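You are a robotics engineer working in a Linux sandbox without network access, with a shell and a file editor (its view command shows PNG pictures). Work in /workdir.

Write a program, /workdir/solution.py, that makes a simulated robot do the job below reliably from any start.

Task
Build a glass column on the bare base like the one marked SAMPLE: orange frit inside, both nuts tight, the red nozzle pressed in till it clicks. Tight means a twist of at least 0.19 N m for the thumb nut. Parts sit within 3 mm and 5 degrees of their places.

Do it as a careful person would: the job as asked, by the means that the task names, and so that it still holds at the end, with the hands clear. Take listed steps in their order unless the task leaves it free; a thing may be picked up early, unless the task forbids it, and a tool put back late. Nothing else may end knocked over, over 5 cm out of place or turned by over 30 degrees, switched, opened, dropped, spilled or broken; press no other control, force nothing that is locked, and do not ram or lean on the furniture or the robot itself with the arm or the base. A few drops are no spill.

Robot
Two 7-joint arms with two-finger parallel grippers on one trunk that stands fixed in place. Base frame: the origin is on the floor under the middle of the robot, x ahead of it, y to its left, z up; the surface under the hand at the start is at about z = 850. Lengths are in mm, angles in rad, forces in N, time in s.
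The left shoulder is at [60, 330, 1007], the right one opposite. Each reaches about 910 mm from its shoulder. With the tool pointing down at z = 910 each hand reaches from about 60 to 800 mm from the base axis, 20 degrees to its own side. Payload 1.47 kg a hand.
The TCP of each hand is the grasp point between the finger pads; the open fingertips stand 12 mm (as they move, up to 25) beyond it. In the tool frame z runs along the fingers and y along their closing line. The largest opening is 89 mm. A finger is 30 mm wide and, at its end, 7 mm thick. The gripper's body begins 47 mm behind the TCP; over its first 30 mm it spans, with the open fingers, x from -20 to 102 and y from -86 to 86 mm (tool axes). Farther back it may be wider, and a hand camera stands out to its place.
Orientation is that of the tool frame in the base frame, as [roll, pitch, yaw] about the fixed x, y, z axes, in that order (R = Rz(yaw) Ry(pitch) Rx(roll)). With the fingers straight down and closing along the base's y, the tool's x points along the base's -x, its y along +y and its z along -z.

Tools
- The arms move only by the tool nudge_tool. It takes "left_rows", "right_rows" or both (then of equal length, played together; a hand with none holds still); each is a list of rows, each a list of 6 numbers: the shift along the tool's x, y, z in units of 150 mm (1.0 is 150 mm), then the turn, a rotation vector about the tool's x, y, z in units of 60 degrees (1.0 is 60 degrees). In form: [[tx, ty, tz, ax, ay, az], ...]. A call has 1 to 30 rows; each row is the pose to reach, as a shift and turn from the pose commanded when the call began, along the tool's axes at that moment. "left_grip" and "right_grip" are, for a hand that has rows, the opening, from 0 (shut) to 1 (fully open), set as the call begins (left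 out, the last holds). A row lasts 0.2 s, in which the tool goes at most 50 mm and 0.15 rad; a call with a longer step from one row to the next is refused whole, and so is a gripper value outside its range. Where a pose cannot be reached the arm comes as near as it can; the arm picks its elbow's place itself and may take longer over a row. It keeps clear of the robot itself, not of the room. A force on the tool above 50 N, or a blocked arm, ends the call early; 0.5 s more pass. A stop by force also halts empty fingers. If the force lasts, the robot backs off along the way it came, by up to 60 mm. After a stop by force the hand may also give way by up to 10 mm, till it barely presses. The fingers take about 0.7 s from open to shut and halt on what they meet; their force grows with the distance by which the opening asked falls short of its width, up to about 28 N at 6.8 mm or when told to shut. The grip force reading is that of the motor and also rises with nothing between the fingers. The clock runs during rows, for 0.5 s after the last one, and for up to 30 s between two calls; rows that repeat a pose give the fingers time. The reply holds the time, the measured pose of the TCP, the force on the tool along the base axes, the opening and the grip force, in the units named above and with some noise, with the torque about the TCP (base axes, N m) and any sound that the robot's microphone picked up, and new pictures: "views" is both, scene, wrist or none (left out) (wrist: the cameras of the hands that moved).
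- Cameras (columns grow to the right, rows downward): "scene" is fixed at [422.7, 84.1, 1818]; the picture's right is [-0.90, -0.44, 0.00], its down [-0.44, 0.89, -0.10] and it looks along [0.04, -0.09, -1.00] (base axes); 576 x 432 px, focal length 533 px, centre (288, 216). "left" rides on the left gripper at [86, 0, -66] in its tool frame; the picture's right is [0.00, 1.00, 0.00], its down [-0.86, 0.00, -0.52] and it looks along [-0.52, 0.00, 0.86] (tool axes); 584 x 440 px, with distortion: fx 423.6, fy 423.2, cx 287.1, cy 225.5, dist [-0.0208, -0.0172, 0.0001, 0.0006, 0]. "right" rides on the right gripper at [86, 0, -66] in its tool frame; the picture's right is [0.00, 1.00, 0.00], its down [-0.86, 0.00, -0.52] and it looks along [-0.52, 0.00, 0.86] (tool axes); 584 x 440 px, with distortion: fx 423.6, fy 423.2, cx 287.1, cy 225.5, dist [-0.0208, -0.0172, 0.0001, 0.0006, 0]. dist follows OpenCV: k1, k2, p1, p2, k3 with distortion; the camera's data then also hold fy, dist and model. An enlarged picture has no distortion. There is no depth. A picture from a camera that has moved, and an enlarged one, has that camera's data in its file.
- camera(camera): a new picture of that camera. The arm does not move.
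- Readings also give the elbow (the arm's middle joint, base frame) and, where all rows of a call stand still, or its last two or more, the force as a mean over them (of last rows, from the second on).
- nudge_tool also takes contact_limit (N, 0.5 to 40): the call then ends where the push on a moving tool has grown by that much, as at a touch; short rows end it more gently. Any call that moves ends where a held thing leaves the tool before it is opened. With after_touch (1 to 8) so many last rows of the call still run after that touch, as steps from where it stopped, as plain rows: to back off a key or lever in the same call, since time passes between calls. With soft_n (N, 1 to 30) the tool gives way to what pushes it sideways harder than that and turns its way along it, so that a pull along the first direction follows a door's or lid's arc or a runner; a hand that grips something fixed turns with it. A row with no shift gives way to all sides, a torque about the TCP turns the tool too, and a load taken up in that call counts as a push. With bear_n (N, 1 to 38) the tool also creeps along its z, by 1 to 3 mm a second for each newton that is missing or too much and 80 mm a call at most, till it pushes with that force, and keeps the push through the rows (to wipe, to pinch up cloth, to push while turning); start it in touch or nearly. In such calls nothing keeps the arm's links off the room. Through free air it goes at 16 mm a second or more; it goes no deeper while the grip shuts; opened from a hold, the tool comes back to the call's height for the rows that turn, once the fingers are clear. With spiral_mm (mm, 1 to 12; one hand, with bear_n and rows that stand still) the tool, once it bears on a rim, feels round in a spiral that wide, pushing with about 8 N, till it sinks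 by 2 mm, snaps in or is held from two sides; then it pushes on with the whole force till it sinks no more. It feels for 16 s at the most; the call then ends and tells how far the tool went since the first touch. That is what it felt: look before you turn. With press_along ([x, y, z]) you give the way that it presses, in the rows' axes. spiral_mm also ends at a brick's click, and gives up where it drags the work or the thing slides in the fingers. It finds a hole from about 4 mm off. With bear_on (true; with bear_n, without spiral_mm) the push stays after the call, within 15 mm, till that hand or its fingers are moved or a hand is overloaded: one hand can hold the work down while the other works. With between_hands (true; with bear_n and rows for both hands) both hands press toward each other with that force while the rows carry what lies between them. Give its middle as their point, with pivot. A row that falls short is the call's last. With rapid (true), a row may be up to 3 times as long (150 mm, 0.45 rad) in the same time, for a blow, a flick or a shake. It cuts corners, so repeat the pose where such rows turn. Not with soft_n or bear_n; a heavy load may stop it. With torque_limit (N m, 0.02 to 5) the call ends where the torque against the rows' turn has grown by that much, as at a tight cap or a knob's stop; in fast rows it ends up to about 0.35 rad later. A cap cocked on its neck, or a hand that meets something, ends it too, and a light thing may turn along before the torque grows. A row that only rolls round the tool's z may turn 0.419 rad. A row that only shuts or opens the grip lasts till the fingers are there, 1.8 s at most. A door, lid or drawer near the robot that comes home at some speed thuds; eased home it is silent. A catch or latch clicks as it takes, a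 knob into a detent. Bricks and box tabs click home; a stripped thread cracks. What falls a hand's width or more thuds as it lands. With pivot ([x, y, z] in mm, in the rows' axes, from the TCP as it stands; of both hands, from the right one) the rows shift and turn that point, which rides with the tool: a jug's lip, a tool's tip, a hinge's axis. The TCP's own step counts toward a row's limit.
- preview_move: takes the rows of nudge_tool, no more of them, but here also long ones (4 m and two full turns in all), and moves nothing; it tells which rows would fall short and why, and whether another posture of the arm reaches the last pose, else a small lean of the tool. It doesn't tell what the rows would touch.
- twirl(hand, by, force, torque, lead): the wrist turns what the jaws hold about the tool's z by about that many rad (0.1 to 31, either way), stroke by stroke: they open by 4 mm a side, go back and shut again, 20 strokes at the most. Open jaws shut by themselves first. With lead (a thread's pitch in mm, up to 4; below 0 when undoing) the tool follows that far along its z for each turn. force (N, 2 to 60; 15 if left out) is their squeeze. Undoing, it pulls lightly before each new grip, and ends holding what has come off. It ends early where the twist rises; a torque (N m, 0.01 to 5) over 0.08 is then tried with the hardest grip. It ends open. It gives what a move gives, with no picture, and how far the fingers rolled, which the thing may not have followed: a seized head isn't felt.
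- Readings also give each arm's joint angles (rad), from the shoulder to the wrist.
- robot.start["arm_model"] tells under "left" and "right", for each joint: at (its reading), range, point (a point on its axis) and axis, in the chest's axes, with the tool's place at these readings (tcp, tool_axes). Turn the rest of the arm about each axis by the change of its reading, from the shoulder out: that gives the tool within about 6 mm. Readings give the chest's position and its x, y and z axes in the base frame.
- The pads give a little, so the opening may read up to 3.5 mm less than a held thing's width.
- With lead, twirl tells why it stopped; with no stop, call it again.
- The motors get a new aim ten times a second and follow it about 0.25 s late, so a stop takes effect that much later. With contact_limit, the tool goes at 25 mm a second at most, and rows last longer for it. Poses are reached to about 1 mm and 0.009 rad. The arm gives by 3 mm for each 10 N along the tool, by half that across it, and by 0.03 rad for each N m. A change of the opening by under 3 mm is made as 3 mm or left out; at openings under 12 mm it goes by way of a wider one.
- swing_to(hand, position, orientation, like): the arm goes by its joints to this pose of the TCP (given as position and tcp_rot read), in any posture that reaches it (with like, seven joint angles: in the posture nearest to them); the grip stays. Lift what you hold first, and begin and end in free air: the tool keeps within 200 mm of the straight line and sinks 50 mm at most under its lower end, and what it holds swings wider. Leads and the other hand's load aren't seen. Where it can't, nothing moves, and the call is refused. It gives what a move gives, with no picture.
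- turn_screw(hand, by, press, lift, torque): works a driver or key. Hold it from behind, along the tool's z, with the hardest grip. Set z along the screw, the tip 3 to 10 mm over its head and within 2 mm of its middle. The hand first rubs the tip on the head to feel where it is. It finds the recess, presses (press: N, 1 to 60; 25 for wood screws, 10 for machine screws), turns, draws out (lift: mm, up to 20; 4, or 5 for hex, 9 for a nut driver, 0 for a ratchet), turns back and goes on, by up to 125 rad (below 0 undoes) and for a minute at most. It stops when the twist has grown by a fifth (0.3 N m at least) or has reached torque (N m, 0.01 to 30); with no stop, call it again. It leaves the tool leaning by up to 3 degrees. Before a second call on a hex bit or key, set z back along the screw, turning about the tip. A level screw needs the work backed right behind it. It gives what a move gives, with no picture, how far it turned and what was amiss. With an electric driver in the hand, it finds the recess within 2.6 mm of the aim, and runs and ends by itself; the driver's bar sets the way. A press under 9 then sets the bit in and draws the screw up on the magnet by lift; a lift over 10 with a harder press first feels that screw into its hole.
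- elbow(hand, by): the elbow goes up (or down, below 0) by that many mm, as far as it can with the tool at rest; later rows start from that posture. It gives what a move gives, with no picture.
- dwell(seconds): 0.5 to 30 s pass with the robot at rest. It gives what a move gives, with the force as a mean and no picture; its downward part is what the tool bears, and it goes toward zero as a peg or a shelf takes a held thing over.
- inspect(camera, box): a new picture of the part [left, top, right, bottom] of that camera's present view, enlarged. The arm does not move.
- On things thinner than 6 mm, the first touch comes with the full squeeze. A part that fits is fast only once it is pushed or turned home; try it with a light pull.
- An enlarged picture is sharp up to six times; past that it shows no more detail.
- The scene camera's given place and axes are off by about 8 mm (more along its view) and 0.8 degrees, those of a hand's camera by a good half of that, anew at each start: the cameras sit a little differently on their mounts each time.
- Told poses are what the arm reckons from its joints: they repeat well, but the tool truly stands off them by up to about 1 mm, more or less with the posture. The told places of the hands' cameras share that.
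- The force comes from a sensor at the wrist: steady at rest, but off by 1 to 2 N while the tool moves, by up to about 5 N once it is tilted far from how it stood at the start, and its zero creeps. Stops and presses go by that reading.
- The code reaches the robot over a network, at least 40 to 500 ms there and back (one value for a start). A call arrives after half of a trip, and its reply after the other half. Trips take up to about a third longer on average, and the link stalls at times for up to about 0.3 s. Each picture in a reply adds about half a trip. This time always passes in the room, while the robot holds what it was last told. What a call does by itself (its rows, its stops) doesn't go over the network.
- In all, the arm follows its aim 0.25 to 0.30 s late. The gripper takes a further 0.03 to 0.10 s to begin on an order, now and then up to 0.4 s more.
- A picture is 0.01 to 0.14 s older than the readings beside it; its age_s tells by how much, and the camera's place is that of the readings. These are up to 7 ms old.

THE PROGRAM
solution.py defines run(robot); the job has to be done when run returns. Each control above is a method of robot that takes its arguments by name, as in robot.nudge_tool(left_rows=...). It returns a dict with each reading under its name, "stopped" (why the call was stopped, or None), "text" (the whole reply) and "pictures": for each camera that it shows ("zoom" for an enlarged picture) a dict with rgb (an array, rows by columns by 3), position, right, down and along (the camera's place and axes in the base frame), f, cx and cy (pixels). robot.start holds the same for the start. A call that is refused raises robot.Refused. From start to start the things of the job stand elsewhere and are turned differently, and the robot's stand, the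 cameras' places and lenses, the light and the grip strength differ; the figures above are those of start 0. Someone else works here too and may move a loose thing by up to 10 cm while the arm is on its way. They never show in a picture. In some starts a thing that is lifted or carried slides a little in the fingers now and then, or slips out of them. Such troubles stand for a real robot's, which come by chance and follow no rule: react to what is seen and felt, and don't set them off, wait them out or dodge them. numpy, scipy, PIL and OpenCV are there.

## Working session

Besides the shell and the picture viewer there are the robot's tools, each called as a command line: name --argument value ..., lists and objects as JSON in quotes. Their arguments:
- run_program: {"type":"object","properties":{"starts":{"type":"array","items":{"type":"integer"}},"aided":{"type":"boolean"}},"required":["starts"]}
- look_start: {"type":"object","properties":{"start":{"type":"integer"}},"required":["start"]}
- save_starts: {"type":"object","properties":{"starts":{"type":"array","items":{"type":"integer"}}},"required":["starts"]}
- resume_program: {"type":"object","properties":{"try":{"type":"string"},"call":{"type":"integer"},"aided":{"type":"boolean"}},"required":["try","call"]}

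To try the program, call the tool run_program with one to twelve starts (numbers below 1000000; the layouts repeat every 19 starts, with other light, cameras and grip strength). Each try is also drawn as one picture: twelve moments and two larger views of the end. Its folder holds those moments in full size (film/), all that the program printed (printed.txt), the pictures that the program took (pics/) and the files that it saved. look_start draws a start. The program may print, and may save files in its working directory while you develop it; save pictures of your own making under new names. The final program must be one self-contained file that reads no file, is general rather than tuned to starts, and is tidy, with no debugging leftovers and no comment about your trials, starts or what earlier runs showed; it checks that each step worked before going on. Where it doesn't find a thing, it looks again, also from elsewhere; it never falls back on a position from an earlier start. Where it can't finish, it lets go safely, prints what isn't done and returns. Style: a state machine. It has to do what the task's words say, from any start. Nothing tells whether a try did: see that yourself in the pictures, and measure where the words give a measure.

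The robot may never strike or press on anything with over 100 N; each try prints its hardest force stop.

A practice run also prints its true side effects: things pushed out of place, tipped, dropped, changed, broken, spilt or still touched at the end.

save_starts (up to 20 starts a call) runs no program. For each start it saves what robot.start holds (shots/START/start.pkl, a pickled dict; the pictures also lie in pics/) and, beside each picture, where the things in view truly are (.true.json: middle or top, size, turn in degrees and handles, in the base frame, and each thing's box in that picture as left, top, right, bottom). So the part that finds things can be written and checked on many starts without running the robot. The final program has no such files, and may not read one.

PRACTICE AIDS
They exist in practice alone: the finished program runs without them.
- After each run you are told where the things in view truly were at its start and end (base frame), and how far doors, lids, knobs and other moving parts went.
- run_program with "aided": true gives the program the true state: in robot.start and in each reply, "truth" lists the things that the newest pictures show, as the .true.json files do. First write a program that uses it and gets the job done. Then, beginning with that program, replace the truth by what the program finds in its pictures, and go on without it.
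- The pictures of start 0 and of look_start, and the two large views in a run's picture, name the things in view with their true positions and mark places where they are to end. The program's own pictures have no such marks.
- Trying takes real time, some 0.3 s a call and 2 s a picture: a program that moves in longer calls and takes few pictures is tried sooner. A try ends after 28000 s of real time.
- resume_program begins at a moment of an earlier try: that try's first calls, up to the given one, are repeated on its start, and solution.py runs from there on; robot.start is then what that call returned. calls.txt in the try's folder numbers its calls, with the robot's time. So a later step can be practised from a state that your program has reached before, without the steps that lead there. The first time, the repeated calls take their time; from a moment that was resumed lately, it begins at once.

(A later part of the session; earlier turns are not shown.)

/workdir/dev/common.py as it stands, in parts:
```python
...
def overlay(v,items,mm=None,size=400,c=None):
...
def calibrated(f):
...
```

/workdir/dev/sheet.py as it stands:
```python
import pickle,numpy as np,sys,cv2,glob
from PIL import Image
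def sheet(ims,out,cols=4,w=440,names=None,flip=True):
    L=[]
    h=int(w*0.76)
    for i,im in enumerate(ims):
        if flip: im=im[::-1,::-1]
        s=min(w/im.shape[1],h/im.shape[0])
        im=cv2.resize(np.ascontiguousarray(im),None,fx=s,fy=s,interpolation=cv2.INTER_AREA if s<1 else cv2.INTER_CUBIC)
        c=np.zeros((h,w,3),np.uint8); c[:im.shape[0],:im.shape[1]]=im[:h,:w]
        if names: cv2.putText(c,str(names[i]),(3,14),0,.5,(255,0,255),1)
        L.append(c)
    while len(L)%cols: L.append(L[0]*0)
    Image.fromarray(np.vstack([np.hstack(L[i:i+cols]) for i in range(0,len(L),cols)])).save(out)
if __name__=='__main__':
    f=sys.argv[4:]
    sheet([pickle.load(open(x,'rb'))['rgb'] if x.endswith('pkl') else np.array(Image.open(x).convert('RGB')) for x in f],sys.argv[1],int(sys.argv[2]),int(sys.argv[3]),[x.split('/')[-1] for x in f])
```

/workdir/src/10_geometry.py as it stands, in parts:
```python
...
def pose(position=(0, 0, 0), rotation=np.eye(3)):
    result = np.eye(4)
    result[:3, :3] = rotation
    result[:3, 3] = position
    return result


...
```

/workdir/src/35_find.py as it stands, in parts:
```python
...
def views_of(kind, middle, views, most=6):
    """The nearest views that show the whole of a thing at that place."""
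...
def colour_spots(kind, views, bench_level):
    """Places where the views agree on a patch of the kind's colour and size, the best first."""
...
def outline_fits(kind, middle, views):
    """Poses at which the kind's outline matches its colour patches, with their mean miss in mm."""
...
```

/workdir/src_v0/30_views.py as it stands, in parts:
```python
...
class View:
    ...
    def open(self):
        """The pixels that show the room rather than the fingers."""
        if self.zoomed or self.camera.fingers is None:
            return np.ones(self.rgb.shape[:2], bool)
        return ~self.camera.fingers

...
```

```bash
        """Things of that kind that the views show, resting on the bench, the board or the base."""
        ground = Relief(self.level, [] if kind in (BASE, BOARD) else self.hulls([]))

        def hover(kind, place):
            points = apply(place, kind.solid.skin)
            return max(ground.gaps(points)[0], 0) + min(points[:, 2].min() - self.level, 0)

        things = []
        for spot in colour_spots(kind, views, self.level)[:10 if kind.colour == "black" else 6]:
            thing = recognise(kind, spot, views, hover)
            if convincing(thing) and not (kind is BASE and self.is_sample(thing, views)):
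                things.append(thing)
        return things

    @staticmethod
    def is_sample(base, views):
        """Only the sample has a red nozzle on top."""
        top = apply(base.pose, FITTINGS[-1].seat)
        red = [sample(np.float32(view.mask("red")), view.project(top)[None, None]).item()
               for view in views if view.shows(view.project(top))]
        return sum(red) > 0.4 * len(red)

    def find_missing(self, views):
        """Give each missing thing the best candidate whose place no other thing takes up."""
        for group in ([self.board], [self.base], self.loose):
            missing = [thing for thing in group if not thing.score]
            found = [thing for kind in dict.fromkeys(thing.kind for thing in missing)
                     for thing in self.candidates(kind, views)]
            for thing in sorted(found, key=lambda thing: -thing.score):
                taken = any(other.score and length(flat(other.middle - thing.middle)) < 12
                            for other in group)
                wanted = [other for other in missing if other.kind is thing.kind and not other.score]
                if wanted and not taken:
                    wanted[0].pose, wanted[0].score = thing.pose, thing.score

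    def map_clutter(self, views):
        """Carve out the space through which bare bench or known things were seen."""
        grid, heights = Grid(5.0), np.arange(10, 241, 10)
        empty = []
        for view in views:
            edges = np.hypot(*[length(slope) for slope in view.slopes]) > 5
            other = ndimage.binary_opening(~view.mask("bench") & view.clear) | edges
            other &= ~view.silhouette(self.hulls(self.loose), 5)
            empty.append(dilate(np.uint8(other), 4) == 0)
        free = grid.gather(views, empty, self.level + heights)
        seen = grid.gather(views, [view.clear for view in views], self.level + heights)
        stacked = np.logical_and.accumulate(free <= 0.3 * seen + 0.1).sum(0)
        self.clutter = np.kron(10 * stacked * (stacked > 1), np.ones((5, 5))).astype(np.float32)
E
cat > dev/common.py <<'E'
import glob,pickle,sys,time
sys.path.insert(0,'/workdir/dev')
for _f in sorted(glob.glob('/workdir/src/*.py')): exec(compile(open(_f).read(),_f,'exec'))
from sheet import sheet
from PIL import Image
np.set_printoptions(precision=2,suppress=True,linewidth=170)
NAMES={'column base':BASE,'outlet block':OUTLET,'seal ring':RING,'column tube':TUBE,'frit':FRIT,'inlet block':INLET,'thumb nut':NUT,'inlet nozzle':NOZZLE,'column parts board':BOARD}
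def load_survey(f):
    S=pickle.load(open(f,'rb')); cams={h:Camera() for h in('left','right','scene')}
    V=[]; truth={}; other={}
    for s in S:
        v=View(s,cams[s['side']]); v.side=s['side']; v.reading=s.get('reading'); V.append(v); v.pic=s
        if v.side!='scene': v.covers=fingers(88.9).hulls(v.told@inverse(MOUNT))
        for t in s['truth'] or []:
            if t['name'] in NAMES:
                c=np.array(t['centre'],float)
                if t['name']=='column base': c[2]=857
                truth[t['name'],tuple(c)]=dict(t,centre=c,kind=NAMES[t['name']])
            elif 'centre' in t: other[t['name'],tuple(t['centre'])]=t
    return cams,V,list(truth.values()),list(other.values())
def overlay(v,items,mm=None,size=400,c=None):
    c=items[0][1][:3,3] if c is None else c; mm=mm or items[0][0].radius*1.25
    r=mm/v.pixel_mm(c); uv=v.project(c); k=size/2/r
    M=np.array([[k,0,size/2-k*uv[0]],[0,k,size*.38-k*uv[1]]])
    im=cv2.warpAffine(v.rgb,M,(size,int(size*.76)),flags=cv2.INTER_CUBIC)
    for so,T in items:
        for p in v.project(apply(T,visible_edges(so,T,v)[0]))@M[:,:2].T+M[:,2]:
            if abs(p).max()<5000: cv2.circle(im,tuple(int(round(x*16)) for x in p),10,(0,255,0),-1,cv2.LINE_AA,4)
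    return im
def calibrated(f):
    cams,V,truth,other=load_survey(f); b=Bench(); b.near_edge=sighted_edge(V[-1].pic,850); V=V[:-1]; fm=[]
    for h in ('left','right'):
        vs=[v for v in V if v.side==h]; fm.append(calibrate_on_fingers(vs,np.mean([v.reading[h+'_grip_width'] for v in vs]))); calibrate_colour(vs)
    th=[Thing(k,pose(s)) for k,n in((FRIT,1),(NOZZLE,1),(NUT,3),(INLET,1)) for s in colour_spots(k,V,850)[:n]]
    calibrate_on_things(th,V,fm,match_middle,(8,5,3,2))
    b.find_missing(V)
    th=[t for t in [b.base,b.board]+b.loose if t.score and t.kind is not TUBE]; b.first=len(th)
    calibrate_on_things(th,V,fm,match_shape,(2,1,.7,.5))
    for t in [b.base,b.board]+b.loose: t.score=0
    b.find_missing(V)
    return b,V,truth,other
E
cat > dev/det0.py <<'E'
exec(open('dev/common.py').read())
ims=[]
for f in sorted(glob.glob('runs/00[89]_*/survey.pkl'))[int(sys.argv[1])::2]:
    t0=time.time(); b,V,truth,other=calibrated(f); print(f[9:16],b.first,end=' ')
    for t in [b.base,b.board]+b.loose:
        tr=min([x for x in truth if x['kind'] is t.kind],key=lambda x:length(x['centre']-t.middle))
        print(f"{t.kind.name[:4]}[{t.score:.2f} e{length(t.middle-tr['centre']):.1f}"+(f" t{t.tilt/DEG:.0f}/{tr['tilt']}" if t.tilt>.01 or tr['tilt'] else ''),end='] ')
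    print(round(time.time()-t0),b.base.middle[2].round(1),b.board.middle[2].round(1),b.near_edge)
    b.map_clutter(V); r=b.relief(); im=cv2.applyColorMap(np.uint8(np.clip(r.heights[...,1]-850,0,255)),cv2.COLORMAP_TURBO)[...,::-1].copy()
    for t in other:
        c=Relief.GRID.cells(np.array(t['centre'],float))[::-1]; cv2.circle(im,tuple(map(int,c)),int(min(t['size'][:2])/2),(255,255,255),2); cv2.putText(im,str(int(t['centre'][2]+t['size'][2]/2-850)),tuple(map(int,c)),0,.9,(255,255,255),2)
    ims.append(im)
sheet(ims,f'v/a{sys.argv[1]}.png',2,750,flip=False)
E
export OMP_NUM_THREADS=1; (python3 dev/det0.py 0 > /tmp/a0 2>&1 & python3 dev/det0.py 1 > /tmp/a1 2>&1; wait; cat /tmp/a0 /tmp/a1)
```

```text
start0/ 9 base[0.58 e1.1] part[0.63 e1.4] outl[0.47 e1.3] seal[0.72 e1.3] glas[0.34 e1.5] frit[0.69 e1.9] inle[0.57 e1.1] thum[0.72 e1.1] thum[0.52 e1.5 t89/90] nozz[0.62 e1.1] 43 856.8 858.0 345.0
Traceback (most recent call last):
  File "/workdir/dev/det0.py", line 11, in <module>
    c=Relief.GRID.cells(np.array(t['centre'],float))[::-1]; cv2.circle(im,tuple(map(int,c)),int(min(t['size'][:2])/2),(255,255,255),2); cv2.putText(im,str(int(t['centre'][2]+t['size'][2]/2-850)),tuple(map(int,c)),0,.9,(255,255,255),2)
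                                                                                                    ~^^^^^^^^
KeyError: 'size'
start10 9 base[0.51 e1.2] part[0.68 e1.2] outl[0.53 e2.5] seal[0.76 e1.3] glas[0.26 e1.8] frit[0.60 e1.4] inle[0.62 e1.8 t40/39] thum[0.74 e1.2] thum[0.68 e1.0] nozz[0.58 e1.9] 46 856.6 858.1 320.0
Traceback (most recent call last):
  File "/workdir/dev/det0.py", line 11, in <module>
    c=Relief.GRID.cells(np.array(t['centre'],float))[::-1]; cv2.circle(im,tuple(map(int,c)),int(min(t['size'][:2])/2),(255,255,255),2); cv2.putText(im,str(int(t['centre'][2]+t['size'][2]/2-850)),tuple(map(int,c)),0,.9,(255,255,255),2)
                                                                                                    ~^^^^^^^^
KeyError: 'size'
```

View /workdir/v/a1.png

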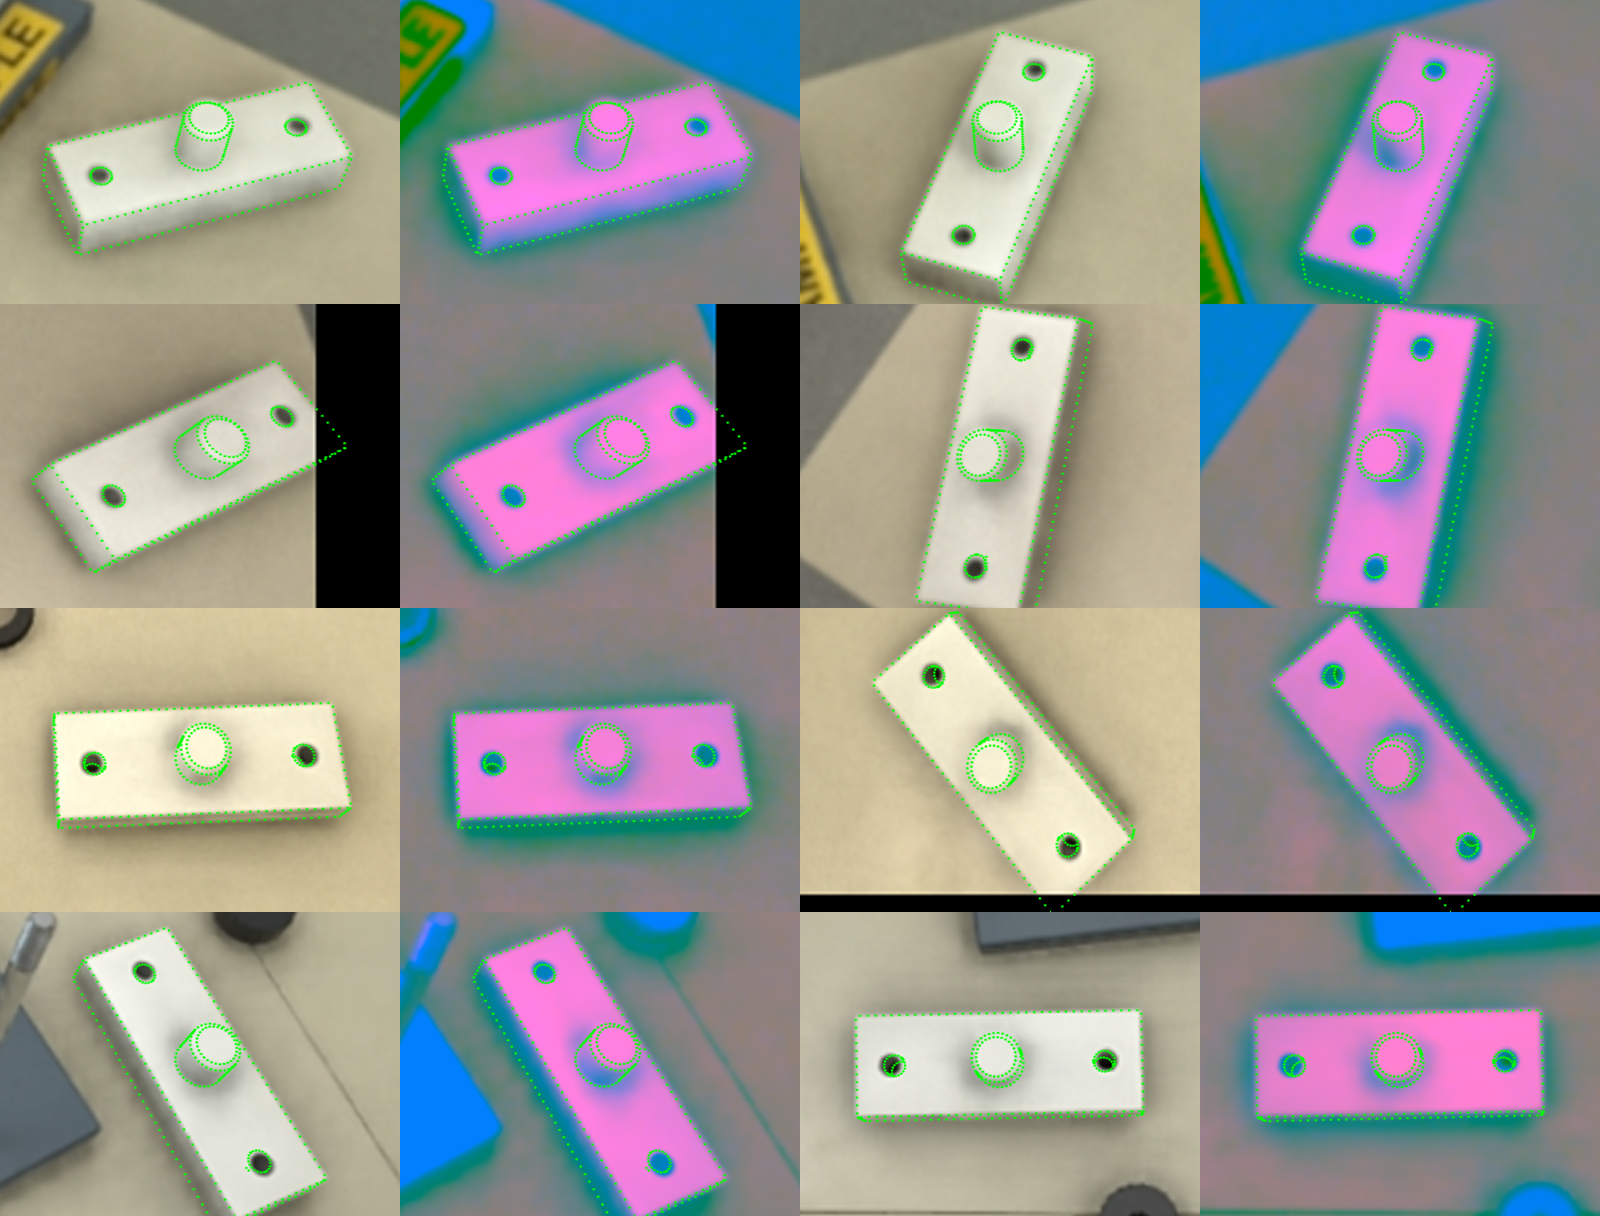

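```bash
cd /workdir && sed -i "s/elif 'centre' in t:/elif 'centre' in t and 'size' in t:/" dev/common.py; export OMP_NUM_THREADS=1; (python3 dev/det0.py 0 > /tmp/a0 2>&1 & python3 dev/det0.py 1 > /tmp/a1 2>&1; wait; cat /tmp/a0 /tmp/a1)
```

```text
start0/ 9 base[0.58 e1.1] part[0.63 e1.4] outl[0.47 e1.3] seal[0.72 e1.3] glas[0.34 e1.5] frit[0.69 e1.9] inle[0.57 e1.1] thum[0.72 e1.1] thum[0.52 e1.5 t89/90] nozz[0.62 e1.1] 44 856.8 858.0 345.0
start13 9 base[0.53 e1.4] part[0.67 e2.2] outl[0.45 e0.4] seal[0.74 e1.9] glas[0.31 e1.9] frit[0.45 e2.3 t90/90] inle[0.42 e0.6] thum[0.76 e0.8] thum[0.66 e1.9] nozz[0.54 e2.7] 42 855.8 858.2 405.0
start16 9 base[0.58 e2.0] part[0.59 e0.6] outl[0.49 e2.4] seal[0.54 e2.3 t63/62] glas[0.35 e1.9] frit[0.65 e2.1] inle[0.49 e2.6] thum[0.75 e1.7] thum[0.68 e2.1] nozz[0.64 e2.9] 43 856.4 858.1 355.0
start2/ 9 base[0.63 e1.1] part[0.71 e0.9] outl[0.54 e1.2] seal[0.78 e1.3] glas[0.33 e0.7] frit[0.71 e1.4] inle[0.66 e1.3] thum[0.77 e1.5] thum[0.52 e1.1 t90/90] nozz[0.73 e1.9] 40 856.9 857.7 450.0
start12 9 base[0.61 e1.7] part[0.64 e2.1] outl[0.52 e1.5] seal[0.66 e1.3] glas[0.42 e0.8] frit[0.58 e1.1] inle[0.54 e1.8] thum[0.74 e1.4] thum[0.72 e1.4] nozz[0.36 e1.2 t95/90] 35 856.1 857.4 315.0
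start10 9 base[0.51 e1.2] part[0.68 e1.2] outl[0.53 e2.5] seal[0.76 e1.3] glas[0.26 e1.8] frit[0.60 e1.4] inle[0.62 e1.8 t40/39] thum[0.74 e1.2] thum[0.68 e1.0] nozz[0.58 e1.9] 46 856.6 858.1 320.0
start15 9 base[0.63 e1.6] part[0.73 e2.0] outl[0.49 e2.0] seal[0.71 e2.1] glas[0.31 e1.0] frit[0.66 e0.8] inle[0.72 e2.2] thum[0.69 e0.5] thum[0.66 e0.9] nozz[0.67 e1.4] 40 855.8 856.4 410.0
start18 9 base[0.41 e13.0] part[0.66 e1.1] outl[0.53 e0.8] seal[0.82 e1.0] glas[0.36 e1.6] frit[0.67 e0.9] inle[0.60 e1.0] thum[0.77 e1.0] thum[0.57 e1.0 t42/43] nozz[0.75 e0.9] 40 856.3 857.2 325.0
start8/ 9 base[0.64 e2.3] part[0.55 e1.3] outl[0.53 e2.0] seal[0.73 e1.9 t0/180] glas[0.37 e1.5] frit[0.50 e1.0] inle[0.60 e1.2] thum[0.75 e1.7] thum[0.74 e1.7] nozz[0.74 e1.7] 37 855.8 856.9 250.0
```

```bash
cd /workdir && cat > dev/hard.py <<'E'
exec(open('dev/common.py').read())
ims=[]
for f,k in(('008_start18',BASE),('009_start12',NOZZLE)):
    b,V,truth,other=calibrated(f'runs/{f}/survey.pkl')
    t=[t for t in [b.base]+b.loose if t.kind is k][0]; tr=[x for x in truth if x['kind'] is k][0]
    print(t.middle,t.pose[:3,0],t.pose[:3,2],tr['centre'],colour_spots(k,V,850)[:3],[(p[:3,3],m) for p,m in outline_fits(k,colour_spots(k,V,850)[0],views_of(k,t.middle,V))][:3])
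    for v in (views_of(k,t.middle,V)*3)[:5]: ims.append(overlay(v,[(k.solid,t.pose)],k.solid.radius*1.7,300))
sheet(ims,'v/a.png',5,300)
A=np.array(Image.open('v/a.png')); B=np.array(Image.open('v/a1.png')); Image.fromarray(np.vstack([A,B[:520],B[570:1090]])).save('v/a.png')
E
python3 dev/hard.py
```

```text
[ 391.19 -452.87  856.35] [ 0.98 -0.19 -0.  ] [ 0. -0.  1.] [ 393. -440.  857.] [array([ 391.25, -413.75,  870.45]), array([ 556.25, -416.25,  866.81]), array([223.75, 306.25, 871.71])] [(array([ 392.14, -450.79,  847.4 ]), np.float64(2.092242351615961)), (array([ 392.72, -434.88,  855.47]), np.float64(2.714341776132271)), (array([ 394.4 , -437.53,  853.4 ]), np.float64(2.9414902355467016))]
[642.15  78.79 857.4 ] [-0.05  0.2  -0.98] [ 0.97 -0.24 -0.09] [641.  79. 857.] [array([643.75,  78.75, 857.39]), array([ 713.75, -138.75,  894.11]), array([ 763.75, -131.25,  878.01])] [(array([641.92,  78.77, 857.79]), np.float64(0.7963449050586788)), (array([642.17,  78.95, 856.91]), np.float64(0.9670011067355614)), (array([643.41,  78.34, 858.47]), np.float64(1.0987224749573172))]
```

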